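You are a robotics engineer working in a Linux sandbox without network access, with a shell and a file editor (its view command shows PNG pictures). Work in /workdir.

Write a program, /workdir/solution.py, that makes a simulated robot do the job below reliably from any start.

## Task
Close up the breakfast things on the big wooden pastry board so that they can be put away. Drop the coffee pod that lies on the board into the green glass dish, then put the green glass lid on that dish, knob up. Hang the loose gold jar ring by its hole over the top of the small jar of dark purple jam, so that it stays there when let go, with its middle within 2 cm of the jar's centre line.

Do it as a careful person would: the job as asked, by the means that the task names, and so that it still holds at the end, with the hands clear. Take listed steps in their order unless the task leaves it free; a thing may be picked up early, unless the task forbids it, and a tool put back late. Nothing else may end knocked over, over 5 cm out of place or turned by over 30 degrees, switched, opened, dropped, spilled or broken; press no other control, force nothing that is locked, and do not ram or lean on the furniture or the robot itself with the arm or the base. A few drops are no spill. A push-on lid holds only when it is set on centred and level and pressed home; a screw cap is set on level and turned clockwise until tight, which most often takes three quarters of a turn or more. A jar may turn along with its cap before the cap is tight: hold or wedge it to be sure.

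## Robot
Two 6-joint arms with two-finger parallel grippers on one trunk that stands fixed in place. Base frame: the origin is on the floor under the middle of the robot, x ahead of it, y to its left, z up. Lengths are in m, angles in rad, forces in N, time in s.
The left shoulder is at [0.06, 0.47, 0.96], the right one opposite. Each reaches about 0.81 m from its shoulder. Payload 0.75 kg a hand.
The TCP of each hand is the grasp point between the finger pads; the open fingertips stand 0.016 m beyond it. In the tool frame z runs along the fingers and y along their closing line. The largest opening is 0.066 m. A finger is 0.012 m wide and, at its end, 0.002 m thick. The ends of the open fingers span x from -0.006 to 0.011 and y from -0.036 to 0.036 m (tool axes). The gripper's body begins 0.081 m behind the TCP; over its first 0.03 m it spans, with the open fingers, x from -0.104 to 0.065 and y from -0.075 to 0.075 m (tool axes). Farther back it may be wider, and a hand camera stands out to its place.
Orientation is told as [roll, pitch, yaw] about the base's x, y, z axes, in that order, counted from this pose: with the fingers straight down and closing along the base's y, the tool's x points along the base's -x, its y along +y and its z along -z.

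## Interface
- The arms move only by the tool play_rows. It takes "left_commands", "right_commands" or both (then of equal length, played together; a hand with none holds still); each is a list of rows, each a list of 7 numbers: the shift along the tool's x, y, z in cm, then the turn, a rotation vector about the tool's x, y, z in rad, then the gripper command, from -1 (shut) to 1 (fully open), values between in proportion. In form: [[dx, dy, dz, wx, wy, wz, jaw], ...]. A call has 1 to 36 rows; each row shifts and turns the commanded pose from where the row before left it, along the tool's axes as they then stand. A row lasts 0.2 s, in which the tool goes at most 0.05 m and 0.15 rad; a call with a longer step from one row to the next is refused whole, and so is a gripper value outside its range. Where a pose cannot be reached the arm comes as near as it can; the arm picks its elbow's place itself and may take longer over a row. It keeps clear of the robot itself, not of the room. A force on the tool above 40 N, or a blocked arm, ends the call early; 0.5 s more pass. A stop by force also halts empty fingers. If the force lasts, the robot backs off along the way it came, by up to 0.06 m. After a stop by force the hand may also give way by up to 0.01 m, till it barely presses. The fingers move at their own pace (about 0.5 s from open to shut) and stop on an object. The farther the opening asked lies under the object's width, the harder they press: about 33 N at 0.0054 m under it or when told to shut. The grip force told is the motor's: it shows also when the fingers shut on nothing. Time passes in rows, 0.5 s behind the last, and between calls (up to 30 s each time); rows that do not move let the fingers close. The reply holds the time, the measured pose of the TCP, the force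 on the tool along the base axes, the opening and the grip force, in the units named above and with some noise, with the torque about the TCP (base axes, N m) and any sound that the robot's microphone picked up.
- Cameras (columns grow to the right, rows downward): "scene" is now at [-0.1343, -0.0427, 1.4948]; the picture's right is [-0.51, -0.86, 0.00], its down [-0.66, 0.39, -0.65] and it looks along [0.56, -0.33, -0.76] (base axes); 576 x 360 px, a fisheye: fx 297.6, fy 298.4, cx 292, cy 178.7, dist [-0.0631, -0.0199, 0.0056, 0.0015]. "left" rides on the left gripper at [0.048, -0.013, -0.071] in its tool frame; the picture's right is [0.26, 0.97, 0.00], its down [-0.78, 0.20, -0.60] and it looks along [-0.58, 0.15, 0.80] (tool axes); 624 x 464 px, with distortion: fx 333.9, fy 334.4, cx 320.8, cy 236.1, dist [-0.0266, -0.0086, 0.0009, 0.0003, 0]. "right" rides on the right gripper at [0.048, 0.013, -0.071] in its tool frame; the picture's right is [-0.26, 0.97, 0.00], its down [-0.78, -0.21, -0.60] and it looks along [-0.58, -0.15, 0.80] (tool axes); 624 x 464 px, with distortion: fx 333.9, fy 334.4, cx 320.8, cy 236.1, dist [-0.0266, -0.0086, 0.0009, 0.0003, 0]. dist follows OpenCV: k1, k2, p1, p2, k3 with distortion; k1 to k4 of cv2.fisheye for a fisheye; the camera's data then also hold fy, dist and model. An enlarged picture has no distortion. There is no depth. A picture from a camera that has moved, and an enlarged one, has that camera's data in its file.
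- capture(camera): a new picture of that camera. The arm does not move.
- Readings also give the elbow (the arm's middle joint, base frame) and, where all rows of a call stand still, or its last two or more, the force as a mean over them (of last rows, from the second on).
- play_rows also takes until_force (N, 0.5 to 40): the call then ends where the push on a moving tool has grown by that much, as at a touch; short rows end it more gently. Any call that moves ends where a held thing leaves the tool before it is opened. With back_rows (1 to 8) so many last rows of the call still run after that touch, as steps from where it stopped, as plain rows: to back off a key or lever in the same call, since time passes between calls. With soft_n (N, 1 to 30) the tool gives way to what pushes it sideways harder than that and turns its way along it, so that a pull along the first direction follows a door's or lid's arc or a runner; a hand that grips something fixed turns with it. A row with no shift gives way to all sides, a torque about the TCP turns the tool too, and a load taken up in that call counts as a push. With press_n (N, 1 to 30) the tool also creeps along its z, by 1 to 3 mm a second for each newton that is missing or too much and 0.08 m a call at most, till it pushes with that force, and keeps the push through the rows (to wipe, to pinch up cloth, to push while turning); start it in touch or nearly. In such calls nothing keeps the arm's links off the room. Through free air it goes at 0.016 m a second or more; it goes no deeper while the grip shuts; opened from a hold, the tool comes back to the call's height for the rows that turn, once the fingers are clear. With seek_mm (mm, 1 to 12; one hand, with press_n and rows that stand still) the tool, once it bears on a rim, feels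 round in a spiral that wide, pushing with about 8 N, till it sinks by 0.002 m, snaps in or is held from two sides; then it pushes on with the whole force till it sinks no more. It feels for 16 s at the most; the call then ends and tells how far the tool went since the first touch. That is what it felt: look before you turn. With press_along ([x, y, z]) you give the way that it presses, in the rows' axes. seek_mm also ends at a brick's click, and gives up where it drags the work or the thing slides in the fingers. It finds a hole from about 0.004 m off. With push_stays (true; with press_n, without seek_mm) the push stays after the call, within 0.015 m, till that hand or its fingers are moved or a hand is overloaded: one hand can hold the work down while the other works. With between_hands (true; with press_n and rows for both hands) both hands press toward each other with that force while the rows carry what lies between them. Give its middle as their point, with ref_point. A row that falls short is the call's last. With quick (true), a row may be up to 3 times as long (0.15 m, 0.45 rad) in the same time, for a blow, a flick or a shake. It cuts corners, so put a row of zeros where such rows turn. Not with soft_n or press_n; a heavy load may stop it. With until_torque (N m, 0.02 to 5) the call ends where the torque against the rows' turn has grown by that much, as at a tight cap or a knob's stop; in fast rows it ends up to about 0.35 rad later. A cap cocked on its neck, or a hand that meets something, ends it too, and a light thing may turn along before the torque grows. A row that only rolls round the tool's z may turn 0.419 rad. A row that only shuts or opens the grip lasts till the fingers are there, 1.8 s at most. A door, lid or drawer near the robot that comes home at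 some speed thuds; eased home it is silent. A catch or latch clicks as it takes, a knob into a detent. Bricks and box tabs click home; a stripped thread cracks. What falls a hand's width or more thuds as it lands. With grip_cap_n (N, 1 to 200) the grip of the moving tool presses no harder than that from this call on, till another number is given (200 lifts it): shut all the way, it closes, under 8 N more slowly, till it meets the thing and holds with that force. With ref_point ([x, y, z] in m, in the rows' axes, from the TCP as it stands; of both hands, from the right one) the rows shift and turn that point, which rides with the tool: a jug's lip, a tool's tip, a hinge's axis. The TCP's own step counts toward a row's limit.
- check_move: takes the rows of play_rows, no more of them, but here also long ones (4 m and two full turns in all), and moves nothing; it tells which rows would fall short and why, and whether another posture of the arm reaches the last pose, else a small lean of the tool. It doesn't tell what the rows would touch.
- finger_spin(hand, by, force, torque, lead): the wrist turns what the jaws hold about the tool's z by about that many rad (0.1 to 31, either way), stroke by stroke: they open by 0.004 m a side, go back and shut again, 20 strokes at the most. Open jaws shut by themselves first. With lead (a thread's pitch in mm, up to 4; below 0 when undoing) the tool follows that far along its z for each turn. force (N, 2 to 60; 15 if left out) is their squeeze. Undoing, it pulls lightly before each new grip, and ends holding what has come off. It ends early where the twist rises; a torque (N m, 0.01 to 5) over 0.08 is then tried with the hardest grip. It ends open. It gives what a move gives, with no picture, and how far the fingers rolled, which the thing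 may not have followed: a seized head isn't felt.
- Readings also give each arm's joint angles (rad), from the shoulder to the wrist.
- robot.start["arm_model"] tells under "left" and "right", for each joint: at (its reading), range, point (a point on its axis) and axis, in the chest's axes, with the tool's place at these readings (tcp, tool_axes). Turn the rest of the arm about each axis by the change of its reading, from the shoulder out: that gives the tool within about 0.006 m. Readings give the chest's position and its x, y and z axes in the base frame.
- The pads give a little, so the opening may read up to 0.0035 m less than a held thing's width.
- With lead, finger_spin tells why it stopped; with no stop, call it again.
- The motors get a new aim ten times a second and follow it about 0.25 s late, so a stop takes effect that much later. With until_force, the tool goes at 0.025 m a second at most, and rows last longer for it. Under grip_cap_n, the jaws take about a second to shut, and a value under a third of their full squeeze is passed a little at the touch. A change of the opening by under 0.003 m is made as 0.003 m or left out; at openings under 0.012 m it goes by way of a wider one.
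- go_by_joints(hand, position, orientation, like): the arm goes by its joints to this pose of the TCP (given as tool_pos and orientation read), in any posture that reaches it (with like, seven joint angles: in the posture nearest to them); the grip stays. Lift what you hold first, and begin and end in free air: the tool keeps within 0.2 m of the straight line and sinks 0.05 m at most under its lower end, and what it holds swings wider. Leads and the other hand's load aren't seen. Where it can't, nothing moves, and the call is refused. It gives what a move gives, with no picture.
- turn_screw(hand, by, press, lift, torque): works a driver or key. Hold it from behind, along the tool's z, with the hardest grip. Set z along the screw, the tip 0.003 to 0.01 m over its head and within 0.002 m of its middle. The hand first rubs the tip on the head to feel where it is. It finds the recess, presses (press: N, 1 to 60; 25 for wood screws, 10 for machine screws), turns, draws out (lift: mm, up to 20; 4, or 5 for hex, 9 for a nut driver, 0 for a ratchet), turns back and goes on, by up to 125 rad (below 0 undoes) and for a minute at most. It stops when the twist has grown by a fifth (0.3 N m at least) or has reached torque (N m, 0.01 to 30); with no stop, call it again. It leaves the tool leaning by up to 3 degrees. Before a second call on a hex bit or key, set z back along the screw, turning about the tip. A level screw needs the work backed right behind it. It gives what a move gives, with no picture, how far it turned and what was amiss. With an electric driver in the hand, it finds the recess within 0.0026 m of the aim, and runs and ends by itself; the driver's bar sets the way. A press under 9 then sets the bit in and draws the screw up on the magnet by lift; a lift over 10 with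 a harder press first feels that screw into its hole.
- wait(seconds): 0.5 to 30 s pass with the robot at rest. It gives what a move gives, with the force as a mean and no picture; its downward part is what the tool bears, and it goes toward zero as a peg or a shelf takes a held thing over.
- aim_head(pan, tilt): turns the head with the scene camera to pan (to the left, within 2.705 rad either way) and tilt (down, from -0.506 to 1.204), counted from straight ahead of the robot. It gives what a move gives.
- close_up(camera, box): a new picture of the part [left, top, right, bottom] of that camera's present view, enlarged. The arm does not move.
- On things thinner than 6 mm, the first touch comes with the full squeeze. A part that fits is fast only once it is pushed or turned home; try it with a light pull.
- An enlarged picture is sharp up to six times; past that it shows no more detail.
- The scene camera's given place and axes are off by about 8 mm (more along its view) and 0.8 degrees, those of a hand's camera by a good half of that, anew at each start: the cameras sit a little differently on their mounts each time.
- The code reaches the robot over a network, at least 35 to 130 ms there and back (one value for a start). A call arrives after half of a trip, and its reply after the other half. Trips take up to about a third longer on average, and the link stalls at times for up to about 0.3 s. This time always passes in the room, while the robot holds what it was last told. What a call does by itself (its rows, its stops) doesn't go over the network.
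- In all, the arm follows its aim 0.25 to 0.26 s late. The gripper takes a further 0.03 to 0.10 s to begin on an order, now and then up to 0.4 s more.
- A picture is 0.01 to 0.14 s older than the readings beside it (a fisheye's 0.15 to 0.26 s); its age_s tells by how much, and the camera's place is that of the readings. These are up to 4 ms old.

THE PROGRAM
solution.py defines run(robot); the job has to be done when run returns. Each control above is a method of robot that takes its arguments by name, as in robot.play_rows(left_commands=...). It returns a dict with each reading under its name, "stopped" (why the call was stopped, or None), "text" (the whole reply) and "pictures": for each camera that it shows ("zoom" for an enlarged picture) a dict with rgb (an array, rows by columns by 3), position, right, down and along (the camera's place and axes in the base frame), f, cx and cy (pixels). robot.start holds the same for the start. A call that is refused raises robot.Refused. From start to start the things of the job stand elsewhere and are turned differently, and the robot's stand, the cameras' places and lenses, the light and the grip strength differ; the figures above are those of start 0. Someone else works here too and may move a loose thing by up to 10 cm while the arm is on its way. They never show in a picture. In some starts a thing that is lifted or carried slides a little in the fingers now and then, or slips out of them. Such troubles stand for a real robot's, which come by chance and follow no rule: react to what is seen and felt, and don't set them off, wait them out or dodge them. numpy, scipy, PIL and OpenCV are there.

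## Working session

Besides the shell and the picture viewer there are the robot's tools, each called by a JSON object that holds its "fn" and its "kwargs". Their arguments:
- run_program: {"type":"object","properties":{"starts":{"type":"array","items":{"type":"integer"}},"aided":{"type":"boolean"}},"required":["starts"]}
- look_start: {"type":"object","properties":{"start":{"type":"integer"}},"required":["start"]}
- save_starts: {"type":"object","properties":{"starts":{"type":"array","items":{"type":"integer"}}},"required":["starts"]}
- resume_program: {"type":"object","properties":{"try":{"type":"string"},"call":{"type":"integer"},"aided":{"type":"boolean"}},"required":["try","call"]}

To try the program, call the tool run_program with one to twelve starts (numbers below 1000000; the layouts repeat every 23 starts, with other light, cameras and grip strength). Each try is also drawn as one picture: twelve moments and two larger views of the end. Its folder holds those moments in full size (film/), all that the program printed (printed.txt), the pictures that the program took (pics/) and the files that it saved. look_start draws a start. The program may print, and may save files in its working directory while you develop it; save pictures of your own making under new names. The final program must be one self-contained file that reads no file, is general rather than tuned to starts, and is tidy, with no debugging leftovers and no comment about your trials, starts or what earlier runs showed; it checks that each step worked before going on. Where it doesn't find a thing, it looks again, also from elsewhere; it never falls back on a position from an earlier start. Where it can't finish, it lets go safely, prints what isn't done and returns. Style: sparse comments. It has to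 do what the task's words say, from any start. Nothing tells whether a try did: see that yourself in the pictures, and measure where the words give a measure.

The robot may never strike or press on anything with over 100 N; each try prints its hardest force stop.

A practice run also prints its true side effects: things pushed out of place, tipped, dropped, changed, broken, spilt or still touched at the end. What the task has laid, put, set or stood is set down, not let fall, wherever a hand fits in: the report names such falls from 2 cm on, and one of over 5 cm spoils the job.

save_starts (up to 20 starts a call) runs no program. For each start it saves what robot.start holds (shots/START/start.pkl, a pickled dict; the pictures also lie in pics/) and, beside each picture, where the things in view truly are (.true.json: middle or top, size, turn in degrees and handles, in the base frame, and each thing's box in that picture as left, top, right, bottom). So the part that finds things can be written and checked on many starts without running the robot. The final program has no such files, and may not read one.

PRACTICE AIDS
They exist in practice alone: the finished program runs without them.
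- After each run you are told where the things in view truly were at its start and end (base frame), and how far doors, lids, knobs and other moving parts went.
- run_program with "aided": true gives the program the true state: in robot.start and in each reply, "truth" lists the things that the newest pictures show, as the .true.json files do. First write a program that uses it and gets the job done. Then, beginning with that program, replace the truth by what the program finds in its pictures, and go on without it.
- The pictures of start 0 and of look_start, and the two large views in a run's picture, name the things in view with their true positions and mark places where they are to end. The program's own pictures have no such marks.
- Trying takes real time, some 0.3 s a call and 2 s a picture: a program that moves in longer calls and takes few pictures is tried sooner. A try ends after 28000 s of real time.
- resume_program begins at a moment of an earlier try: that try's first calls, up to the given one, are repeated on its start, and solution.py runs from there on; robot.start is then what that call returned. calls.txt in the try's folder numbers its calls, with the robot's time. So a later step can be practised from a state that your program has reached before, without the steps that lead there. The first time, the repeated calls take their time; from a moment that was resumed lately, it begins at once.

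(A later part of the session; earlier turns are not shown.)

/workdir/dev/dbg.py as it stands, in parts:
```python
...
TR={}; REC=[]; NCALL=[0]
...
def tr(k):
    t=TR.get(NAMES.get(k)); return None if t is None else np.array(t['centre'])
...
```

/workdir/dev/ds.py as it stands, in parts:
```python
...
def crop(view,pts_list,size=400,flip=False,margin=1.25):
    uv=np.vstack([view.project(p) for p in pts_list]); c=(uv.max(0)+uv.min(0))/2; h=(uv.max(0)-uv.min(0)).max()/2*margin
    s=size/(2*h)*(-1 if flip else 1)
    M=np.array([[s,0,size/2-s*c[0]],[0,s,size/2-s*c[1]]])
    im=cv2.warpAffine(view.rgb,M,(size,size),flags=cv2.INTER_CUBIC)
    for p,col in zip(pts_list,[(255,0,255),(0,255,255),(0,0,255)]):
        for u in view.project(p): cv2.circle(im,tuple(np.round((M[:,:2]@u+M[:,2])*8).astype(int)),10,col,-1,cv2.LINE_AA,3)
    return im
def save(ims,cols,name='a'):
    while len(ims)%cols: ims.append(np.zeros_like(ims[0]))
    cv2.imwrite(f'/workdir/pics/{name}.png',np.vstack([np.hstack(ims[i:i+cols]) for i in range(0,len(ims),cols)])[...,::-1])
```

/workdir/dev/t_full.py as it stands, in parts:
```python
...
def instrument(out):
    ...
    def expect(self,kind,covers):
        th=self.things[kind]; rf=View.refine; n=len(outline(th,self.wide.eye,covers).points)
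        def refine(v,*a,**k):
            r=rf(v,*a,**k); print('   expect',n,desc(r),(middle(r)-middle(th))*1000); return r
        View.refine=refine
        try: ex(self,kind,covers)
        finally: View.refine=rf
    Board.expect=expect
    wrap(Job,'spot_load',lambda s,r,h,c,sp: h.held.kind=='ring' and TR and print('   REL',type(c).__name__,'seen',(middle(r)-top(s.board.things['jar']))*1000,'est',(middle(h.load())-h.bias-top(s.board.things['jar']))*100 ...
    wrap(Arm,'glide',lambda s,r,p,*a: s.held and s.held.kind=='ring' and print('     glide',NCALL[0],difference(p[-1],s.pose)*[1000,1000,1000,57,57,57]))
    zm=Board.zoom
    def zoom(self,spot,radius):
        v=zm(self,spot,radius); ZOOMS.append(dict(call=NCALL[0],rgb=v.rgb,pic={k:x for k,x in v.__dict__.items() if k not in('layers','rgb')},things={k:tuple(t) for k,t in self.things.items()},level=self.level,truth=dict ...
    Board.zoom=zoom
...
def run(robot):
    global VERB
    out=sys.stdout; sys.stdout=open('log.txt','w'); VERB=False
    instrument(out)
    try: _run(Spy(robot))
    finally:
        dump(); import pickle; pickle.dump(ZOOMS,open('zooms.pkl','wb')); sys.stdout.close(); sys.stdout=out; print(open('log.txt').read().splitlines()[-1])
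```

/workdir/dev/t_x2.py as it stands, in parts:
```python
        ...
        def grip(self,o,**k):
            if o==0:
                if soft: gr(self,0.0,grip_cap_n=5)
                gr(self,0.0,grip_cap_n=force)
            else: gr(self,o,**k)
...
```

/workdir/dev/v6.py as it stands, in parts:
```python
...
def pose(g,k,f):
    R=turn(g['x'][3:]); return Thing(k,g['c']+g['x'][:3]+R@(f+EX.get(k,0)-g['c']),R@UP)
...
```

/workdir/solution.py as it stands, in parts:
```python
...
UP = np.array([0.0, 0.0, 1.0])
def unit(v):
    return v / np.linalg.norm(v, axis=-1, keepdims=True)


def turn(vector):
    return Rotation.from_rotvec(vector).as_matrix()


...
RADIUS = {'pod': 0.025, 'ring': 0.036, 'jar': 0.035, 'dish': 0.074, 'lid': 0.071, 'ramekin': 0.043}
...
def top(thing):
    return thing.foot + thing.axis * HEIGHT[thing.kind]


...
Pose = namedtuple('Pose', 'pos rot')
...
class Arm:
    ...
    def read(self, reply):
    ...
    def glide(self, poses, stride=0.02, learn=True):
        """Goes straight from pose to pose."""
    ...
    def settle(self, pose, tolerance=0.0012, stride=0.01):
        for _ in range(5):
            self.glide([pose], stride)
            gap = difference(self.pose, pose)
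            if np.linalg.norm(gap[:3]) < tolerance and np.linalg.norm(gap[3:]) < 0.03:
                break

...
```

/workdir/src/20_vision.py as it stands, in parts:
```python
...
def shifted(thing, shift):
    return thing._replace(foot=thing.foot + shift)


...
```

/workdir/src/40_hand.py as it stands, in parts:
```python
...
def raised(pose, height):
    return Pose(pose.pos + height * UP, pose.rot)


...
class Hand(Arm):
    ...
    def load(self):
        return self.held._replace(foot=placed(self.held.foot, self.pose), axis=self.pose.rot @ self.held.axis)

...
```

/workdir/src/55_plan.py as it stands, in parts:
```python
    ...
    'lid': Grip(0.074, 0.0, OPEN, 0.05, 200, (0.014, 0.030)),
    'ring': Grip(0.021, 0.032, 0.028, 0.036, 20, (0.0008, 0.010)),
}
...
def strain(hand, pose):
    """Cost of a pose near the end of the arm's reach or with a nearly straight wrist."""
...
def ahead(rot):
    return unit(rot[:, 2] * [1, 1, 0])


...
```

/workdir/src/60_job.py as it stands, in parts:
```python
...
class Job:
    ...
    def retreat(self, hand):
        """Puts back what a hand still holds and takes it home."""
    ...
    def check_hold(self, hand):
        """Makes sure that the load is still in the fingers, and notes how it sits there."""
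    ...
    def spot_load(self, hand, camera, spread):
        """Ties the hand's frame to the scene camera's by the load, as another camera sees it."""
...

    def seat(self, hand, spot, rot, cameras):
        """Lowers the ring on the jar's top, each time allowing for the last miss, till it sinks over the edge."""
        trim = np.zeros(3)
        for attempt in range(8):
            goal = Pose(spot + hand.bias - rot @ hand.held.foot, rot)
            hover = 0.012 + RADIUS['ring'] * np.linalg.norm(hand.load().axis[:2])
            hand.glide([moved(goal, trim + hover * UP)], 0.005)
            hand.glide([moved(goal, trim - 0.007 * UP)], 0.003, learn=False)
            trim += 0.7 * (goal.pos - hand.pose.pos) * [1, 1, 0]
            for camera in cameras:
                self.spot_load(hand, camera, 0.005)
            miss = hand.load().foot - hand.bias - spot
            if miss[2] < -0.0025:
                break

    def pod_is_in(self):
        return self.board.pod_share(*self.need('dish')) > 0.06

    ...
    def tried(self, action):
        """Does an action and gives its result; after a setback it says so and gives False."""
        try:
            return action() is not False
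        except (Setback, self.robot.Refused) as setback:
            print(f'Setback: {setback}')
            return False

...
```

{"fn": "run_program", "kwargs": {"starts": [3,19,12,6,1,4], "aided": true}}

```text
start 3: the program ran to its end; ended at 239 s after 234 calls; force stops 0; side effects: none; picture: runs/039_start3/film.png
truly, at the start (base frame, m): coffee pod middle [0.441, 0.235, 0.956], turned 0.0 degrees; candy dish middle [0.461, 0.015, 0.967], turned 0.0 degrees; candy dish lid middle [0.461, -0.135, 0.983], turned 0.0 degrees; jar ring middle [0.443, 0.14, 0.942], turned 0.0 degrees; preserve jar middle [0.536, 0.13, 0.98], turned 0.0 degrees; ramekin middle [0.531, 0.245, 0.957], turned 0.0 degrees
truly, at the end (base frame, m): candy dish middle [0.461, 0.015, 0.967], turned 0.0 degrees; candy dish lid middle [0.461, 0.012, 1.049], turned 17.0 degrees; jar ring middle [0.532, 0.123, 1.004], turned 29.0 degrees; preserve jar middle [0.53, 0.122, 0.98], turned 1.0 degrees; ramekin middle [0.531, 0.245, 0.957], turned 0.0 degrees
truly, parts that move: island top drawer slides from 0 (shut) to 410 (open) mm: 0 at the start, 0 to 0 on the way, 0 at the end
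ring [ 31. -33.] [ 2.  1. 50.] 2 -> [ 2.  1. 24.] 0 | None
cov 0.52
SB 180 the ring was not found
ring -> [ 2.  1. 24.] 0 | [-6.  5. 40.] 46 0.40
cov 0.04
SB 193 the ring was not found
ring -> [ 2.  1. 24.] 0 | [-6.  5. 40.] 46 0.40
cov 0.04
SB 206 the ring was not found
ring -> [ 2.  1. 24.] 0 | [-6.  4. 39.] 46 0.40
cov 0.04
SB 219 the ring was not found
ring -> [ 2.  1. 24.] 0 | [-6.  5. 40.] 46 0.39
cov 0.04
SB 232 the ring was not found
ring -> [ 2.  1. 24.] 0 | [-6.  5. 40.] 46 0.38
cov 0.04
Not done: ring onto jar

start 19: the program ran to its end; ended at 233 s after 231 calls; force stops 0; side effects: none; picture: runs/039_start19/film.png
truly, at the start (base frame, m): coffee pod middle [0.555, 0.159, 0.956], turned 0.0 degrees; candy dish middle [0.575, -0.061, 0.967], turned 0.0 degrees; candy dish lid middle [0.575, -0.211, 0.983], turned 0.0 degrees; jar ring middle [0.557, 0.064, 0.942], turned 0.0 degrees; preserve jar middle [0.65, 0.054, 0.98], turned 0.0 degrees
truly, at the end (base frame, m): candy dish middle [0.575, -0.061, 0.967], turned 0.0 degrees; candy dish lid middle [0.574, -0.059, 1.049], turned 13.0 degrees; jar ring middle [0.653, 0.052, 1.004], turned -19.0 degrees; preserve jar middle [0.651, 0.053, 0.98], turned 1.0 degrees
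truly, parts that move: island top drawer slides from 0 (shut) to 410 (open) mm: 0 at the start, 0 to 0 on the way, 0 at the end
ring [ 62. -28.] [ 1.  0. 52.] 8 -> [ 2. -1. 24.] 0 | [-7.  4. 40.] 46 0.35
cov 0.06
SB 180 the ring was not found
ring -> [ 2. -1. 24.] 0 | [-7.  5. 40.] 46 0.35
cov 0.06
SB 192 the ring was not found
ring -> [ 2. -1. 24.] 0 | [-7.  5. 40.] 46 0.36
cov 0.06
SB 204 the ring was not found
ring -> [ 2. -1. 24.] 0 | None
cov 0.06
SB 216 the ring was not found
ring -> [ 2. -1. 24.] 0 | [-7.  5. 40.] 46 0.35
cov 0.06
SB 229 the ring was not found
ring -> [ 2. -1. 24.] 0 | [-7.  5. 40.] 46 0.36
cov 0.06
Not done: ring onto jar

start 12: the program ran to its end; ended at 154 s after 170 calls; force stops 0; side effects: none; picture: runs/039_start12/film.png
truly, at the start (base frame, m): coffee pod middle [0.555, 0.226, 0.956], turned 0.0 degrees; candy dish middle [0.575, 0.006, 0.967], turned 0.0 degrees; candy dish lid middle [0.575, -0.144, 0.983], turned 0.0 degrees; jar ring middle [0.557, 0.131, 0.942], turned 0.0 degrees; preserve jar middle [0.65, 0.121, 0.98], turned 0.0 degrees
truly, at the end (base frame, m): candy dish middle [0.575, 0.006, 0.967], turned 0.0 degrees; candy dish lid middle [0.576, 0.006, 1.049], turned -3.0 degrees; jar ring middle [0.652, 0.125, 1.026], turned 22.0 degrees; preserve jar middle [0.65, 0.12, 0.98], turned 0.0 degrees
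truly, parts that move: island top drawer slides from 0 (shut) to 410 (open) mm: 0 at the start, 0 to 0 on the way, 0 at the end
ring [ 56. -37.] [ 2.  2. 50.] 8 -> [ 2.  5. 46.] 18 | [ 2.  5. 49.] 22 0.74
cov 0.43
Done.

start 6: the program ran to its end; ended at 238 s after 245 calls; force stops 0; side effects: none; picture: runs/039_start6/film.png
truly, at the start (base frame, m): coffee pod middle [0.389, 0.235, 0.956], turned 0.0 degrees; candy dish middle [0.409, 0.015, 0.967], turned 0.0 degrees; candy dish lid middle [0.409, -0.135, 0.983], turned 0.0 degrees; jar ring middle [0.391, 0.14, 0.942], turned 0.0 degrees; preserve jar middle [0.484, 0.13, 0.98], turned 0.0 degrees; ramekin middle [0.479, 0.245, 0.957], turned 0.0 degrees
truly, at the end (base frame, m): candy dish middle [0.409, 0.015, 0.967], turned 0.0 degrees; candy dish lid middle [0.408, 0.017, 1.049], turned 37.0 degrees; jar ring middle [0.478, 0.121, 1.004], turned 11.0 degrees; preserve jar middle [0.475, 0.12, 0.98], turned -10.0 degrees; ramekin middle [0.479, 0.245, 0.957], turned 0.0 degrees
truly, parts that move: island top drawer slides from 0 (shut) to 410 (open) mm: 0 at the start, 0 to 0 on the way, 0 at the end
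SB 76 the right arm was stopped: stopped in row 6 (right hand): the held thing left the tool; the commanded pose is 
ring [ 35. -42.] [ 2.  1. 51.] 3 -> [ 3.  1. 24.] 0 | None
cov 0.57
SB 191 the jar was not found
ring -> [ 3.  1. 24.] 0 | None
cov 0.57
SB 204 the jar was not found
ring -> [ 3.  1. 24.] 0 | None
cov 0.57
SB 217 the jar was not found
ring -> [ 3.  1. 24.] 0 | None
cov 0.57
SB 230 the jar was not found
ring -> [ 3.  1. 24.] 0 | None
cov 0.57
SB 243 the jar was not found
ring -> [ 3.  1. 24.] 0 | None
cov 0.57
Not done: ring onto jar

start 1: the program ran to its end; ended at 163 s after 174 calls; force stops 0; side effects: none; picture: runs/039_start1/film.png
truly, at the start (base frame, m): coffee pod middle [0.421, 0.135, 0.956], turned 0.0 degrees; candy dish middle [0.441, -0.085, 0.967], turned 0.0 degrees; candy dish lid middle [0.441, -0.235, 0.983], turned 0.0 degrees; jar ring middle [0.423, 0.04, 0.942], turned 0.0 degrees; preserve jar middle [0.516, 0.03, 0.98], turned 0.0 degrees; ramekin middle [0.511, 0.145, 0.957], turned 0.0 degrees
truly, at the end (base frame, m): candy dish middle [0.441, -0.085, 0.967], turned 0.0 degrees; candy dish lid middle [0.442, -0.084, 1.049], turned 40.0 degrees; jar ring middle [0.514, 0.041, 1.024], turned -18.0 degrees; preserve jar middle [0.517, 0.029, 0.98], turned 0.0 degrees; ramekin middle [0.511, 0.145, 0.957], turned 0.0 degrees
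truly, parts that move: island top drawer slides from 0 (shut) to 410 (open) mm: 0 at the start, 0 to 0 on the way, 0 at the end
ring [ 47. -49.] [-2.  1. 58.] 7 -> [-3. 12. 44.] 39 | [-5. 11. 44.] 41 0.87
cov 0.52
Done.

start 4: the program ran to its end; ended at 216 s after 222 calls; force stops 0; side effects: none; picture: runs/039_start4/film.png
truly, at the start (base frame, m): coffee pod middle [0.459, 0.135, 0.956], turned 0.0 degrees; candy dish middle [0.479, -0.085, 0.967], turned 0.0 degrees; candy dish lid middle [0.479, -0.235, 0.983], turned 0.0 degrees; jar ring middle [0.461, 0.04, 0.942], turned 0.0 degrees; preserve jar middle [0.554, 0.03, 0.98], turned 0.0 degrees; ramekin middle [0.549, 0.145, 0.957], turned 0.0 degrees
truly, at the end (base frame, m): candy dish middle [0.479, -0.085, 0.967], turned 0.0 degrees; candy dish lid middle [0.481, -0.085, 1.049], turned 38.0 degrees; jar ring middle [0.555, 0.028, 1.004], turned -14.0 degrees; preserve jar middle [0.553, 0.029, 0.98], turned 0.0 degrees
truly, parts that move: island top drawer slides from 0 (shut) to 410 (open) mm: 0 at the start, 0 to 0 on the way, 0 at the end
ring [ 50. -40.] [ 2. -1. 51.] 4 -> [ 2. -1. 24.] 0 | [-7.  4. 39.] 46 0.39
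cov 0.05
SB 169 the ring was not found
ring -> [ 2. -1. 24.] 0 | [-7.  4. 40.] 46 0.40
cov 0.05
SB 181 the ring was not found
ring -> [ 2. -1. 24.] 0 | [-7.  4. 40.] 46 0.40
cov 0.05
SB 194 the ring was not found
ring -> [ 2. -1. 24.] 0 | [-7.  4. 40.] 46 0.39
cov 0.04
SB 207 the ring was not found
ring -> [ 2. -1. 24.] 0 | [-7.  4. 40.] 46 0.40
cov 0.05
SB 220 the ring was not found
ring -> [ 2. -1. 24.] 0 | [-7.  4. 40.] 46 0.40
cov 0.05
Not done: ring onto jar
```

```bash
cd /workdir; cat > dev/rel.sh <<'E'
for d in runs/$1_start*; do echo == $d; sed -n '/PICK ring/,/LETGO/p' $d/log.txt | grep -E "scene jar" | sed 's/.*\(ax=.*sc=....\).* d /\1 /' | tr '\n' ';'; echo; sed -n '/PICK ring/,/LETGO/p' $d/log.txt | grep -E "REL Hand" | cut -c12-150; done
E
sh dev/rel.sh 039
```

```text
== runs/039_start1
ax=[-1.5 -0.2] sc=0.80 [ 0.2 -0.6  1.1];ax=[-0.2  0. ] sc=0.81 [ 0.2  0.  -0.1];
 seen [ 4.6  8.3 40.2] est [ 3.8  4.8 40.9] true [ 6.  4. 41.] ax [0.1 0.5] [0.4 1.1] 1 0.77
 seen [-1.3  0.4  7.2] est [-1.4 -0.7  7.5] true [ 0. -1.  8.] ax [-0.7  1.1] [0.  1.4] 2 0.89
 seen [2.1 3.8 6.9] est [1.9 1.7 7.2] true [3. 1. 8.] ax [1.5 2.7] [0.2 0.9] 3 0.77
 seen [-1.3  0.3  8.8] est [-1.4 -1.4  9.5] true [ 0. -2. 10.] ax [1.5 2.7] [-0.3  1.3] 4 0.80
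 seen [ 2.7 -2.3 10. ] est [ 2.6 -1.2  9.1] true [ 3. -1. 10.] ax [1.5 4. ] [0.  1.4] 7 0.67
 seen [-0.3  1.7 10.8] est [-0.4 -0.7 11.4] true [-1. -2. 12.] ax [2.6 5. ] [-0.4  1.8] 7 0.82
 seen [-0.7  3.1 10.5] est [-0.9  1.4 10.8] true [ 0.  0. 11.] ax [2.9 5.2] [-0.1  1.5] 7 0.86
 seen [ 2.7 -1.8 10.2] est [ 2.4 -0.9  9.8] true [ 2.  0. 10.] ax [1.1 4.7] [-0.4  1.4] 7 0.69
 seen [-1.7  2.8 11.1] est [-1.8  0.9 11.5] true [-2.  1. 12.] ax [2.9 5.4] [-0.3  1.3] 7 0.85
== runs/039_start12
ax=[-0.5 -2.9] sc=0.79 [-1.1 -1.1  1.1];ax=[ 0.2 -0.2] sc=0.79 [-0.7  0.   0.1];
 seen [ 2.6 16.1 35.5] est [-0.8  3.9 38.7] true [ 0.  3. 41.] ax [ 0.1 -1.6] [ 0.4 -0.4] 1 0.73
 seen [-2.3 -1.3  5.8] est [-1.6 -1.5  6.4] true [ 1. -1.  8.] ax [-1.6 -0.8] [-0.4 -0.2] 0 0.75
 seen [ 2.2 -1.9  7.3] est [ 2.1 -1.5  7.4] true [ 4. -1.  9.] ax [-0.   1.8] [-0.7  0.7] 1 0.78
 seen [-0.2 -1.9  7.1] est [-0.1 -1.9  7.3] true [ 1. -1.  8.] ax [0.3 1.2] [-0.4  0.3] 0 0.80
 seen [0.1 0.7 6.6] est [0.2 1.  6.8] true [2. 2. 8.] ax [-0.2  1.7] [-0.7  0.4] 1 0.79
 seen [2.4 1.4 2.1] est [2.4 1.4 2.1] true [2. 2. 4.] ax [-0.2  0.5] [-0.2  0.5] 8 0.00
== runs/039_start19
ax=[-0.5 -1.3] sc=0.72 [-1.3 -6.   1. ];ax=[-0.6  0. ] sc=0.75 [-0.1 -2.5  0.7];
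 seen [-5.5 16.7 41.9] est [-7.2  8.3 42.6] true [-4.  7. 44.] ax [-7.1  2.2] [-6.8  4.2] 8 0.81
 seen [-0.9  1.2 12.3] est [-1.1 -0.4 12.6] true [ 1. -1. 13.] ax [-7.9  4.1] [-7.9  4.7] 9 0.77
 seen [ 1.9  2.7 13.7] est [ 2.   0.9 13.6] true [ 3.  0. 14.] ax [-6.1  9.2] [-8.   5.2] 12 0.72
 seen [-2.3  0.8  5.1] est [-2.1  0.6  5.8] true [-1.  0.  5.] ax [-6.8  4.7] [-7.7  4.9] 9 0.70
 seen [0.5 1.7 6. ] est [0.6 1.  6. ] true [2. 0. 7.] ax [-5.3  8. ] [-7.6  5.1] 11 0.70
 seen [-2.5  0.5  6.9] est [-2.5  0.5  6.9] true [-1.  0.  5.] ax [-7.6  4.8] [-7.6  4.8] 10 0.00
 seen [-0.9  0.7  5.2] est [-1.2  0.5  5.8] true [0. 0. 5.] ax [-7.5  4.9] [-7.6  4.7] 10 0.74
 seen [-1.   0.7  4.1] est [2.  0.2 4.2] true [1. 0. 6.] ax [-7.2  4.8] [-7.2  4.8] 8 0.00
== runs/039_start3
ax=[-1.   0.2] sc=0.81 [2.1 1.8 0.2];ax=[-0.2 -0.1] sc=0.82 [ 0.6  0.7 -0.2];
 seen [ 4.3  3.3 45.4] est [ 3.9  0.4 45.7] true [ 5.  1. 46.] ax [-1.1 -1.5] [-1.2  0.1] 2 0.90
 seen [-1.8 -0.4  7.5] est [-1.6 -1.3  7.6] true [ 0. -1.  8.] ax [-1.2 -0.6] [-1.4  0. ] 2 0.86
 seen [0.8 1.9 6.8] est [0.5 0.5 6.9] true [2. 1. 8.] ax [-1.7 -0.9] [-1.5  0.2] 2 0.85
 seen [1.2 2.9 6.9] est [0.8 0.8 7.1] true [2. 1. 8.] ax [-0.7  0.1] [-1.2 -0. ] 1 0.83
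 seen [-0.4  0.6  7. ] est [-0.7 -0.7  7.5] true [1. 0. 8.] ax [-2. -1.] [-1.3  0. ] 2 0.84
 seen [0.1 0.4 7.4] est [ 0.  -0.7  7.7] true [1. 0. 8.] ax [-1.7 -0.6] [-1.3  0.3] 2 0.85
 seen [1.4 1.9 3.6] est [1.2 0.4 3.4] true [2. 1. 4.] ax [-1.6 -0.2] [-1.2 -0. ] 2 0.84
== runs/039_start4
ax=[-1.9  0.3] sc=0.77 [ 0.1 -8.4  2.4];ax=[-0.1  0. ] sc=0.78 [ 0.4 -0.3  0.1];
 seen [ 0.5  5.6 44.5] est [-0.1 -3.7 46.1] true [ 1. -6. 48.] ax [-0.3 -0.1] [-0.   0.1] 1 0.85
 seen [1.5 0.3 7.4] est [1.  0.  7.3] true [ 3. -2.  9.] ax [-0.8 -0.6] [-0.2  0.4] 2 0.74
 seen [-0.1 -3.4  7.8] est [-0.  -4.6  7.9] true [ 1. -5.  9.] ax [1.7 0.9] [-0.6  0.8] 2 0.65
 seen [0.5 0.8 3.8] est [ 0.6 -0.4  5.3] true [ 2. -1.  5.] ax [1.9 2.4] [-0.3  0.5] 4 0.63
== runs/039_start6
ax=[-0.1  1.1] sc=0.76 [-0.   4.  -1.3];ax=[-0.1  0.1] sc=0.77 [ 0.2 -0.2  0. ];
 seen [-3.8 -2.1 45.5] est [-3.8 -3.  45.1] true [-2. -3. 45.] ax [-0.8  1.3] [-1.1  0.6] 1 0.88
 seen [ 4.1 -0.2  9.8] est [ 3.8 -0.6  9.7] true [ 6.  0. 10.] ax [-1.1  2.7] [-1.8  1.5] 3 0.87
 seen [-0.7 -0.9  9.6] est [-0.9 -1.1  9.6] true [ 1. -1.  9.] ax [-2.   2.1] [-2.1  1.3] 3 0.87
 seen [0.5 1.4 4.6] est [0.3 1.  4.7] true [2. 1. 5.] ax [-1.7  2.1] [-1.5  0.8] 3 0.87
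```

```bash
cd /workdir; python3 - <<'E'
def sub(f,a,b):
    s=open(f).read(); assert s.count(a)==1,(f,a,s.count(a)); open(f,'w').write(s.replace(a,b))
s=open('src/60_job.py').read()
a=s.index("    def seat"); b=s.index("    def pod_is_in")
s=s[:a]+'''    def seat(self, hand, spot, level, cameras):
        """Hooks the ring's free side over the jar's edge, draws it against the jar and lowers it level."""
        free_side = np.sign(hand.held.foot[1]) * level[:, 1]
        tipped = turn(0.2 * np.cross(UP, free_side)) @ level
        lean = tipped @ hand.held.axis * [1, 1, 0]

        def at(rot, aside, height):
            return Pose(spot + hand.bias + aside * unit(lean) + height * UP - rot @ hand.held.foot, rot)

        hand.settle(at(tipped, 0.004, 0.007 + RADIUS['ring'] * np.linalg.norm(lean)))
        for stage in ([(tipped, 0.004, 0.001)], [(tipped, -0.002, -0.002)], [(level, -0.003, -0.006)], []):
            for camera in cameras:
                self.spot_load(hand, camera, 0.005)
            if stage:
                hand.glide([at(*s) for s in stage], 0.002, learn=False)

'''+s[b:]
open('src/60_job.py','w').write(s)
sub('src/55_plan.py',"0.028, 0.036, 20","0.028, 0.016, 20")
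E
cat > dev/t_seat.py <<'E'
exec(open('/workdir/dev/t_full.py').read())
def _st(self,kind,step,check,f=Job.see_through):
    if kind!='ring': return f(self,kind,step,check)
    self.tried(step)
    self.board.zoom(top(self.board.things['jar']),0.1); print('OPENED',((tr('ring')-tr('jar'))*1000).round(),TR['jar ring']['tilt'])
    for hand in self.hands: self.tried(lambda: self.retreat(hand))
    self.tried(check); return True
Job.see_through=_st
E
sed -i "s/^    try: _run(Spy(robot))/    try: _run(Spy(robot))/" dev/t_full.py; cat > mk.sh <<'E'
#!/bin/sh
cd /workdir; if [ -n "$1" ]; then (cat src/*.py dev/dbg.py; for f in "$@"; do cat dev/$f.py; done) > solution.py; else cat src/*.py > solution.py; fi; python3 -c "import ast;ast.parse(open('solution.py').read())"
E
sed -i 1d dev/t_seat.py; ./mk.sh t_full t_seat
cat > dev/rel.sh <<'E'
for d in runs/$1_start*; do echo == $d; sed -n '/PICK ring/,/OPENED/p' $d/log.txt | grep -E "REL Hand|OPENED" | tail -n +2 | sed 's/.*est/est/' | cut -c1-150; done
E
sed -i "s/'true',(tr('ring')-tr('jar'))\*1000-\[0,0,46\],/'true',(tr('ring')-tr('jar'))*1000-[0,0,46],'jar',tr('jar')[:2]*1000,/" dev/t_full.py; ./mk.sh t_full t_seat
```

```text
(no output)
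```

{"fn": "run_program", "kwargs": {"starts": [3,19,12,6,1,4], "aided": true}}

```text
start 3: the program ran to its end; ended at 143 s after 152 calls; force stops 0; side effects: none; picture: runs/040_start3/film.png
truly, at the start (base frame, m): coffee pod middle [0.441, 0.235, 0.956], turned 0.0 degrees; candy dish middle [0.461, 0.015, 0.967], turned 0.0 degrees; candy dish lid middle [0.461, -0.135, 0.983], turned 0.0 degrees; jar ring middle [0.443, 0.14, 0.942], turned 0.0 degrees; preserve jar middle [0.536, 0.13, 0.98], turned 0.0 degrees; ramekin middle [0.531, 0.245, 0.957], turned 0.0 degrees
truly, at the end (base frame, m): candy dish middle [0.461, 0.015, 0.967], turned 0.0 degrees; candy dish lid middle [0.461, 0.014, 1.049], turned 24.0 degrees; jar ring middle [0.541, 0.13, 1.026], turned 16.0 degrees; preserve jar middle [0.535, 0.129, 0.98], turned 0.0 degrees; ramekin middle [0.531, 0.245, 0.957], turned 0.0 degrees
truly, parts that move: island top drawer slides from 0 (shut) to 410 (open) mm: 0 at the start, 0 to 0 on the way, 0 at the end
ring [ 38. -26.] [ 4.  0. 56.] 5 -> [ 6.  1. 46.] 18 | [ 3.  0. 47.] 19 0.77
cov 0.46
Done.

start 19: the program ran to its end; ended at 210 s after 228 calls; force stops 0; side effects: none; picture: runs/040_start19/film.png
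truly, at the start (base frame, m): coffee pod middle [0.555, 0.159, 0.956], turned 0.0 degrees; candy dish middle [0.575, -0.061, 0.967], turned 0.0 degrees; candy dish lid middle [0.575, -0.211, 0.983], turned 0.0 degrees; jar ring middle [0.557, 0.064, 0.942], turned 0.0 degrees; preserve jar middle [0.65, 0.054, 0.98], turned 0.0 degrees
truly, at the end (base frame, m): candy dish middle [0.575, -0.061, 0.967], turned 0.0 degrees; candy dish lid middle [0.577, -0.061, 1.049], turned 50.0 degrees; jar ring middle [0.652, 0.061, 1.024], turned -10.0 degrees; preserve jar middle [0.65, 0.052, 0.98], turned 1.0 degrees
truly, parts that move: island top drawer slides from 0 (shut) to 410 (open) mm: 0 at the start, 0 to 0 on the way, 0 at the end
SB 82 the right arm was stopped: stopped in row 4 (right hand): the held thing left the tool; the commanded pose is 
SB 113 the right arm was stopped: stopped in row 7 (right hand): the held thing left the tool; the commanded pose is 
ring [ 63. -35.] [ 3.  5. 50.] 12 -> [ 2.  9. 44.] 37 | [-0.  7. 44.] 39 0.77
cov 0.44
Done.

start 12: the program ran to its end; ended at 143 s after 162 calls; force stops 0; side effects: none; picture: runs/040_start12/film.png
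truly, at the start (base frame, m): coffee pod middle [0.555, 0.226, 0.956], turned 0.0 degrees; candy dish middle [0.575, 0.006, 0.967], turned 0.0 degrees; candy dish lid middle [0.575, -0.144, 0.983], turned 0.0 degrees; jar ring middle [0.557, 0.131, 0.942], turned 0.0 degrees; preserve jar middle [0.65, 0.121, 0.98], turned 0.0 degrees
truly, at the end (base frame, m): candy dish middle [0.575, 0.006, 0.967], turned 0.0 degrees; candy dish lid middle [0.575, 0.006, 1.049], turned -3.0 degrees; jar ring middle [0.653, 0.121, 1.031], turned 29.0 degrees; preserve jar middle [0.65, 0.121, 0.98], turned 0.0 degrees
truly, parts that move: island top drawer slides from 0 (shut) to 410 (open) mm: 0 at the start, 0 to 0 on the way, 0 at the end
ring [ 59. -37.] [ 2.  1. 56.] 4 -> [ 3.  0. 51.] 5 | [-1. -1. 51.] 9 0.66
cov 0.42
Done.

start 6: the program ran to its end; ended at 148 s after 170 calls; force stops 0; side effects: none; picture: runs/040_start6/film.png
truly, at the start (base frame, m): coffee pod middle [0.389, 0.235, 0.956], turned 0.0 degrees; candy dish middle [0.409, 0.015, 0.967], turned 0.0 degrees; candy dish lid middle [0.409, -0.135, 0.983], turned 0.0 degrees; jar ring middle [0.391, 0.14, 0.942], turned 0.0 degrees; preserve jar middle [0.484, 0.13, 0.98], turned 0.0 degrees; ramekin middle [0.479, 0.245, 0.957], turned 0.0 degrees
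truly, at the end (base frame, m): candy dish middle [0.409, 0.015, 0.967], turned 0.0 degrees; candy dish lid middle [0.409, 0.016, 1.049], turned 39.0 degrees; jar ring middle [0.486, 0.132, 1.03], turned 22.0 degrees; preserve jar middle [0.484, 0.13, 0.98], turned 0.0 degrees; ramekin middle [0.479, 0.245, 0.957], turned 0.0 degrees
truly, parts that move: island top drawer slides from 0 (shut) to 410 (open) mm: 0 at the start, 0 to 0 on the way, 0 at the end
SB 64 the lid has been moved
ring [ 32. -27.] [ 2.  2. 52.] 4 -> [ 2.  2. 50.] 8 | [-2.  0. 51.] 8 0.80
cov 0.47
Done.

start 1: the program ran to its end; ended at 154 s after 169 calls; force stops 0; side effects: none; picture: runs/040_start1/film.png
truly, at the start (base frame, m): coffee pod middle [0.421, 0.135, 0.956], turned 0.0 degrees; candy dish middle [0.441, -0.085, 0.967], turned 0.0 degrees; candy dish lid middle [0.441, -0.235, 0.983], turned 0.0 degrees; jar ring middle [0.423, 0.04, 0.942], turned 0.0 degrees; preserve jar middle [0.516, 0.03, 0.98], turned 0.0 degrees; ramekin middle [0.511, 0.145, 0.957], turned 0.0 degrees
truly, at the end (base frame, m): candy dish middle [0.441, -0.085, 0.967], turned 0.0 degrees; candy dish lid middle [0.443, -0.084, 1.049], turned 39.0 degrees; jar ring middle [0.537, 0.036, 1.018], turned -26.0 degrees; preserve jar middle [0.514, 0.029, 0.98], turned 0.0 degrees; ramekin middle [0.511, 0.145, 0.957], turned 0.0 degrees
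truly, parts that move: island top drawer slides from 0 (shut) to 410 (open) mm: 0 at the start, 0 to 0 on the way, 0 at the end
SB 63 the lid has been moved
ring [ 46. -49.] [ 4.  2. 54.] 10 -> [23.  7. 38.] 54 | [ 7.  7. 50.] 29 0.79
cov 0.38
Done.

start 4: the program ran to its end; ended at 141 s after 159 calls; force stops 0; side effects: none; picture: runs/040_start4/film.png
truly, at the start (base frame, m): coffee pod middle [0.459, 0.135, 0.956], turned 0.0 degrees; candy dish middle [0.479, -0.085, 0.967], turned 0.0 degrees; candy dish lid middle [0.479, -0.235, 0.983], turned 0.0 degrees; jar ring middle [0.461, 0.04, 0.942], turned 0.0 degrees; preserve jar middle [0.554, 0.03, 0.98], turned 0.0 degrees; ramekin middle [0.549, 0.145, 0.957], turned 0.0 degrees
truly, at the end (base frame, m): candy dish middle [0.479, -0.085, 0.967], turned 0.0 degrees; candy dish lid middle [0.48, -0.082, 1.049], turned 38.0 degrees; jar ring middle [0.556, 0.028, 1.004], turned -12.0 degrees; preserve jar middle [0.554, 0.03, 0.98], turned 0.0 degrees
truly, parts that move: island top drawer slides from 0 (shut) to 410 (open) mm: 0 at the start, 0 to 0 on the way, 0 at the end
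ring [ 49. -41.] [ 1. -1. 51.] 4 -> [ 2. -2. 24.] 0 | [-7.  4. 40.] 46 0.39
cov 0.04
Done.
```

```bash
cd /workdir; sh dev/rel.sh 040
```

```text
== runs/040_start1
est [-5.1 -4.2 22.2] true [-4. -5. 24.] jar [516.  30.] ax [-9.1 -7.2] [-8.3 -7.1] 11 0.91
est [-4.9 -4.3  7.9] true [-3. -5.  9.] jar [516.  30.] ax [-8.3 -7.1] [-8.2 -7.1] 11 0.88
est [-1.7 -0.8  6.6] true [ 0. -3.  9.] jar [516.  30.] ax [-4.5 -2.5] [-7.8 -7.2] 5 0.87
est [2.7 1.1 7.2] true [4. 2. 8.] jar [516.  29.] ax [4.3 5.1] [0.5 0.1] 10 0.75
OPENED [19.  7. 41.] 47
== runs/040_start12
est [-3.5 -4.8 24.1] true [-2. -6. 25.] jar [650. 121.] ax [-9.4 -6.5] [-7.6 -9. ] 11 0.81
est [-1.5 -3.   7.8] true [ 0. -5.  9.] jar [650. 121.] ax [-8.4 -6.4] [-7.  -9.2] 11 0.75
est [0.5 1.6 7.9] true [ 1. -3. 10.] jar [650. 121.] ax [-8.5 -5.8] [-6.9 -8.8] 11 0.77
est [1.7 1.6 8.8] true [ 2.  1. 10.] jar [650. 121.] ax [-2.3  1.7] [-0.7  0.2] 4 0.75
OPENED [ 3.  0. 51.] 5
== runs/040_start19
est [-5.  -4.5 21.3] true [-3. -5. 22.] jar [650.  54.] ax [-12.6  -4.6] [-9.9 -6. ] 13 0.84
est [-5.2 -3.2 10.3] true [-3. -3. 11.] jar [650.  54.] ax [-12.5  -4.4] [-10.   -6.1] 13 0.81
est [-1.  -2.7 13.2] true [ 0. -3. 13.] jar [651.  54.] ax [-13.1  -3.6] [-10.8  -5.5] 13 0.81
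est [0.  3.2 0.3] true [3. 5. 4.] jar [650.  53.] ax [-3.2  2.7] [-3.2  2.7] 12 0.00
OPENED [ 2.  9. 44.] 37
== runs/040_start3
est [-3.3 -4.5 21.6] true [-2. -6. 23.] jar [536. 130.] ax [-7.1 -9.7] [-5.8 -8.6] 11 0.89
est [-2.7 -3.8 11.4] true [-2. -6. 13.] jar [536. 130.] ax [-7.2 -9.7] [-6.3 -8.8] 12 0.86
est [-0.6  0.8  6.6] true [ 1. -1.  8.] jar [536. 130.] ax [-5.8 -8.8] [-5.8 -8.7] 11 0.83
est [2.8 0.8 9.6] true [ 4.  0. 10.] jar [536. 130.] ax [1.1 3.1] [0.  1.1] 5 0.84
OPENED [ 6.  1. 46.] 18
== runs/040_start4
est [-4.3 -4.  21.6] true [-3. -5. 23.] jar [554.  30.] ax [-6.3 -9.7] [-7.5 -8.2] 11 0.76
est [-4.  -4.7  6.8] true [-3. -5.  7.] jar [554.  30.] ax [-5.8 -8.6] [-7.4 -8.1] 11 0.82
est [-2.7 -1.4  8.1] true [-1. -2.  8.] jar [554.  30.] ax [-5.  -5.6] [-7.7 -7.9] 10 0.80
est [ 0. -0.  4.] true [ 1. -1.  5.] jar [554.  30.] ax [-1.9  1.6] [-0.1  0.3] 4 0.78
OPENED [ 2. -2. 24.] 0
== runs/040_start6
est [-4.4 -3.8 18.8] true [-3. -1. 17.] jar [484. 130.] ax [-7.6 -9.1] [-8.2 -8.1] 11 0.89
est [-3.9 -2.5 11. ] true [-2.  0. 10.] jar [484. 130.] ax [-8.  -8.7] [-8.7 -7.7] 12 0.89
est [-2.  -1.7  7.3] true [0. 0. 8.] jar [484. 130.] ax [-7.6 -5.6] [-8.5 -7.2] 9 0.86
est [0.2 1.1 5.5] true [2. 2. 6.] jar [484. 130.] ax [-3.2  2.8] [-1.7  1.5] 4 0.87
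OPENED [ 2.  2. 51.] 7
```

```bash
cd /workdir; cat > dev/t_ins.py <<'E'
def _seat(self,hand,spot,level,cameras):
    import json
    trials=json.load(open('/workdir/dev/ins.json'))
    log=open('ins.txt','w')
    def T():
        self.board.zoom(spot,0.1); r=(tr('ring')-tr('jar'))*1000-[2.2,-0.4,54]
        return f"({r@fs:.0f},{r@fw:.0f},{r[2]:.0f}|{TR['jar ring']['tilt']})"
    hand.grip(0.0,grip_cap_n=200)
    fs=unit(-np.sign(hand.held.foot[1])*level[:,1]*[1,1,0]); fw=ahead(level); N=np.array([0.0007,0.0003,0]); j0=tr('jar')
    for name,es,ef in trials:
        self.check_hold(hand)
        lean=np.cross(hand.load().axis,UP); rot=turn(lean)@hand.pose.rot
        if strain(hand,Pose(hand.pose.pos,rot))>4: rot=turn((lean@fw)*fw)@hand.pose.rot
        def at(roll,s,f,h):
            r=turn(np.radians(roll)*np.cross(UP,fs))@rot
            return Pose(spot+N+hand.bias+((s+es)*fs+(f+ef)*fw+h*UP)/1000-r@hand.held.foot,r)
        def go(*st): hand.glide([at(*s) for s in st],0.002,learn=False); return T()
        def prep(roll,s):
            hand.settle(at(roll,s,0,14),0.0012); self.check_hold(hand)
            for c in cameras: self.spot_load(hand,c,0.005)
            return T()
        if name=='A':
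            o=[prep(0,0),go((0,0,0,-4))]
            o+=[go(*[(0,r*np.cos(a),r*np.sin(a),-4.5) for a in np.arange(9)*np.pi/4]) for r in (1.5,2.5)]
        if name=='B':
            o=[prep(5,3),go((5,3,0,-2)),go((5,-2,0,-3)),go((-4,-3,0,-5))]
        if name=='C':
            o=[prep(0,3),go((0,3,0,-4)),go((0,-3,0,-5)),go((-5,-3,0,-6))]
        print(name,es,ef,*o,'ax',hand.load().axis@np.array([fs,fw]).T*57,'jar',(tr('jar')-j0)[:2]*1000,hand.width,file=log,flush=True)
        hand.glide([raised(hand.pose,0.018)],0.004,learn=False)
        spot=spot+tr('jar')-j0; self.board.things['jar']=shifted(self.board.things['jar'],tr('jar')-j0); j0=tr('jar')
    raise SystemError('end')
Job.seat=_seat
_r2=run
def run(robot):
    try: _r2(robot)
    except SystemError: pass
E
echo '[["A",0,0],["B",0,0],["A",1,1],["B",1,1],["A",-1,-1],["B",-1,-1],["C",0,0],["C",0,1]]' > dev/ins.json; ./mk.sh t_full t_ins
```

```text
(no output)
```

{"fn": "run_program", "kwargs": {"starts": [3,4,1], "aided": true}}

```text
start 3: the program ran to its end; ended at 232 s after 263 calls; force stops 0; side effects: jar band is still touched; picture: runs/041_start3/film.png
truly, at the start (base frame, m): coffee pod middle [0.441, 0.235, 0.956], turned 0.0 degrees; candy dish middle [0.461, 0.015, 0.967], turned 0.0 degrees; candy dish lid middle [0.461, -0.135, 0.983], turned 0.0 degrees; jar ring middle [0.443, 0.14, 0.942], turned 0.0 degrees; preserve jar middle [0.536, 0.13, 0.98], turned 0.0 degrees; ramekin middle [0.531, 0.245, 0.957], turned 0.0 degrees
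truly, at the end (base frame, m): candy dish middle [0.461, 0.015, 0.967], turned 0.0 degrees; candy dish lid middle [0.46, 0.013, 1.049], turned 29.0 degrees; jar ring middle [0.539, 0.133, 1.057], turned 29.0 degrees; preserve jar middle [0.557, 0.164, 0.98], turned 1.0 degrees; ramekin middle [0.531, 0.245, 0.957], turned 0.0 degrees; pastry board middle [0.781, 0.052, 0.922], turned -1.0 degrees
truly, parts that move: island top drawer slides from 0 (shut) to 410 (open) mm: 0 at the start, 0 to 0 on the way, 0 at the end
SB 67 the lid has been moved
     glide 263 [-0.8 -0.3  3.4 -0.4 -0.7 -0.1]

start 4: the program ran to its end; ended at 208 s after 256 calls; force stops 0; side effects: preserve is still touched; jar band is still touched; preserve does not stay where it was left; picture: runs/041_start4/film.png
truly, at the start (base frame, m): coffee pod middle [0.459, 0.135, 0.956], turned 0.0 degrees; candy dish middle [0.479, -0.085, 0.967], turned 0.0 degrees; candy dish lid middle [0.479, -0.235, 0.983], turned 0.0 degrees; jar ring middle [0.461, 0.04, 0.942], turned 0.0 degrees; preserve jar middle [0.554, 0.03, 0.98], turned 0.0 degrees; ramekin middle [0.549, 0.145, 0.957], turned 0.0 degrees
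truly, at the end (base frame, m): coffee pod middle [0.476, -0.084, 0.962], turned 4.0 degrees; candy dish middle [0.479, -0.085, 0.967], turned 0.0 degrees; candy dish lid middle [0.484, -0.084, 1.049], turned 38.0 degrees; jar ring middle [0.556, 0.028, 1.036], turned -25.0 degrees; preserve jar middle [0.556, 0.032, 0.986], turned 2.0 degrees; ramekin middle [0.549, 0.145, 0.957], turned 0.0 degrees; pastry board middle [0.799, -0.048, 0.922], turned -1.0 degrees
truly, parts that move: island top drawer slides from 0 (shut) to 410 (open) mm: 0 at the start, 0 to 0 on the way, 0 at the end
SB 62 the lid has been moved
     glide 256 [ -1.7  -2.9 -10.3   1.3   0.7  -0.6]

start 1: the program ran to its end; ended at 212 s after 247 calls; force stops 0; side effects: jar band is still touched; picture: runs/041_start1/film.png
truly, at the start (base frame, m): coffee pod middle [0.421, 0.135, 0.956], turned 0.0 degrees; candy dish middle [0.441, -0.085, 0.967], turned 0.0 degrees; candy dish lid middle [0.441, -0.235, 0.983], turned 0.0 degrees; jar ring middle [0.423, 0.04, 0.942], turned 0.0 degrees; preserve jar middle [0.516, 0.03, 0.98], turned 0.0 degrees; ramekin middle [0.511, 0.145, 0.957], turned 0.0 degrees
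truly, at the end (base frame, m): candy dish middle [0.441, -0.085, 0.967], turned 0.0 degrees; candy dish lid middle [0.44, -0.082, 1.049], turned 34.0 degrees; jar ring middle [0.517, 0.024, 1.059], turned 8.0 degrees; preserve jar middle [0.517, 0.025, 0.98], turned 7.0 degrees; ramekin middle [0.511, 0.145, 0.957], turned 0.0 degrees; pastry board middle [0.761, -0.048, 0.922], turned -1.0 degrees
truly, parts that move: island top drawer slides from 0 (shut) to 410 (open) mm: 0 at the start, 0 to 0 on the way, 0 at the end
     glide 247 [-1.8 -2.2  0.9  0.1 -0.1 -0.2]
```

```bash
cd /workdir; for d in runs/041*; do echo $d; cat $d/ins.txt; done
```

```text
runs/041_start1
A 0 0 (2,-1,15|1) (0,1,1|6) (0,-0,-1|7) (2,-1,-2|8) ax [ 0.3 -0.4] jar [ 0. -2.] 0.0061
B 0 0 (4,1,13|4) (2,1,0|5) (1,0,0|4) (-5,1,1|4) ax [-3.8 -0.2] jar [0. 0.] 0.006
A 1 1 (-1,0,13|0) (2,2,2|1) (4,1,1|1) (2,2,1|2) ax [-0.4 -0.8] jar [0. 0.] 0.0059
B 1 1 (7,4,9|8) (4,1,5|8) (-1,0,5|9) (-4,-0,6|12) ax [-11.7  -8.2] jar [0. 0.] 0.0043
A -1 -1 (-1,-2,14|9) (-1,-2,0|10) (-1,-2,-4|9) (-2,-5,-3|10) ax [  0.2 -10. ] jar [ 1. -1.] 0.0042
B -1 -1 (4,-1,14|11) (4,-4,2|11) (-0,-3,-1|12) (-2,-4,-3|11) ax [ -4.5 -10.7] jar [0. 0.] 0.0038
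C 0 0 (4,-1,14|11) (3,-2,6|12) (4,-2,6|12) (5,-0,5|9) ax [ -5.7 -11.9] jar [ 0. -1.] 0.0041
C 0 1 (4,-0,12|11) (3,-1,7|12) (4,-1,6|12) (-0,-2,8|14) ax [ -6.3 -12.4] jar [ 0. -1.] 0.0028
runs/041_start3
A 0 0 (2,-0,8|2) (-2,-2,0|1) (2,-1,0|0) (2,-1,0|0) ax [ 0.1 -0.3] jar [0. 0.] 0.0016
B 0 0 (4,0,14|4) (4,-2,0|4) (2,-0,-3|6) (-1,-1,-2|5) ax [-4.2 -0.1] jar [-1.  0.] 0.0016
A 1 1 (1,-1,15|1) (2,-1,0|0) (1,-1,-4|1) (2,-0,-4|1) ax [-0.1 -0.5] jar [1. 0.] 0.0016
B 1 1 (5,1,12|4) (5,-1,0|4) (2,-1,-3|6) (-2,-0,1|5) ax [-4.3 -0.8] jar [0. 0.] 0.0016
A -1 -1 (0,-0,14|1) (-0,-1,0|0) (1,-1,-4|1) (1,-1,-5|1) ax [-0.1 -0.4] jar [-1.  1.] 0.0016
B -1 -1 (3,-1,13|4) (3,-3,2|5) (2,-1,0|6) (-2,-3,-1|5) ax [-3.7 -0.4] jar [1. 0.] 0.0016
C 0 0 (4,-0,15|2) (5,-1,0|1) (2,-0,-1|2) (-0,-1,-3|3) ax [-4.6  0. ] jar [-1.  0.] 0.0016
C 0 1 (-28,-1,19|5) (-29,0,3|5) (-33,0,6|5) (-36,-0,1|4) ax [-1.8  2.8] jar [18. 26.] 0.0016
runs/041_start4
A 0 0 (-1,1,14|1) (1,0,0|1) (-1,0,-2|3) (-1,0,-2|3) ax [ 0.1 -0. ] jar [1. 0.] 0.0059
B 0 0 (4,0,16|5) (5,-1,-1|5) (2,-1,-1|5) (-3,-1,-1|4) ax [-3.9 -0.3] jar [0. 0.] 0.0059
A 1 1 (0,1,15|2) (2,1,1|2) (2,-1,1|2) (2,-1,0|2) ax [0.6 0. ] jar [0. 0.] 0.0059
B 1 1 (4,-1,16|5) (4,1,0|5) (1,0,-1|5) (-2,0,-4|4) ax [-3.6  0.2] jar [-1.  0.] 0.0059
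A -1 -1 (-6,-4,23|3) (-9,-4,5|3) (-4,-4,6|3) (-3,-5,6|3) ax [-1.4 -1.8] jar [5. 1.] 0.0055
B -1 -1 (2,-1,16|6) (4,-1,-1|6) (2,-1,0|5) (-6,-2,0|3) ax [-3.8 -0.7] jar [0. 0.] 0.0055
C 0 0 (1,-2,14|3) (4,-1,-2|8) (1,-2,-1|5) (-2,-1,-2|6) ax [-5.2 -1.9] jar [-1.  0.] 0.0047
C 0 1 (3,-1,14|4) (4,1,-2|6) (0,-0,-2|2) (-2,0,-4|3) ax [-4.6 -3.7] jar [-1.  1.] 0.0039
```

```bash
cd /workdir; python3 -c "
from PIL import Image
im=Image.open('runs/040_start4/film.png'); print(im.size); w,h=im.size; im.crop((0,int(h*0.55),w,h)).save('pics/a.png')"
```

```text
(1280, 1000)
```

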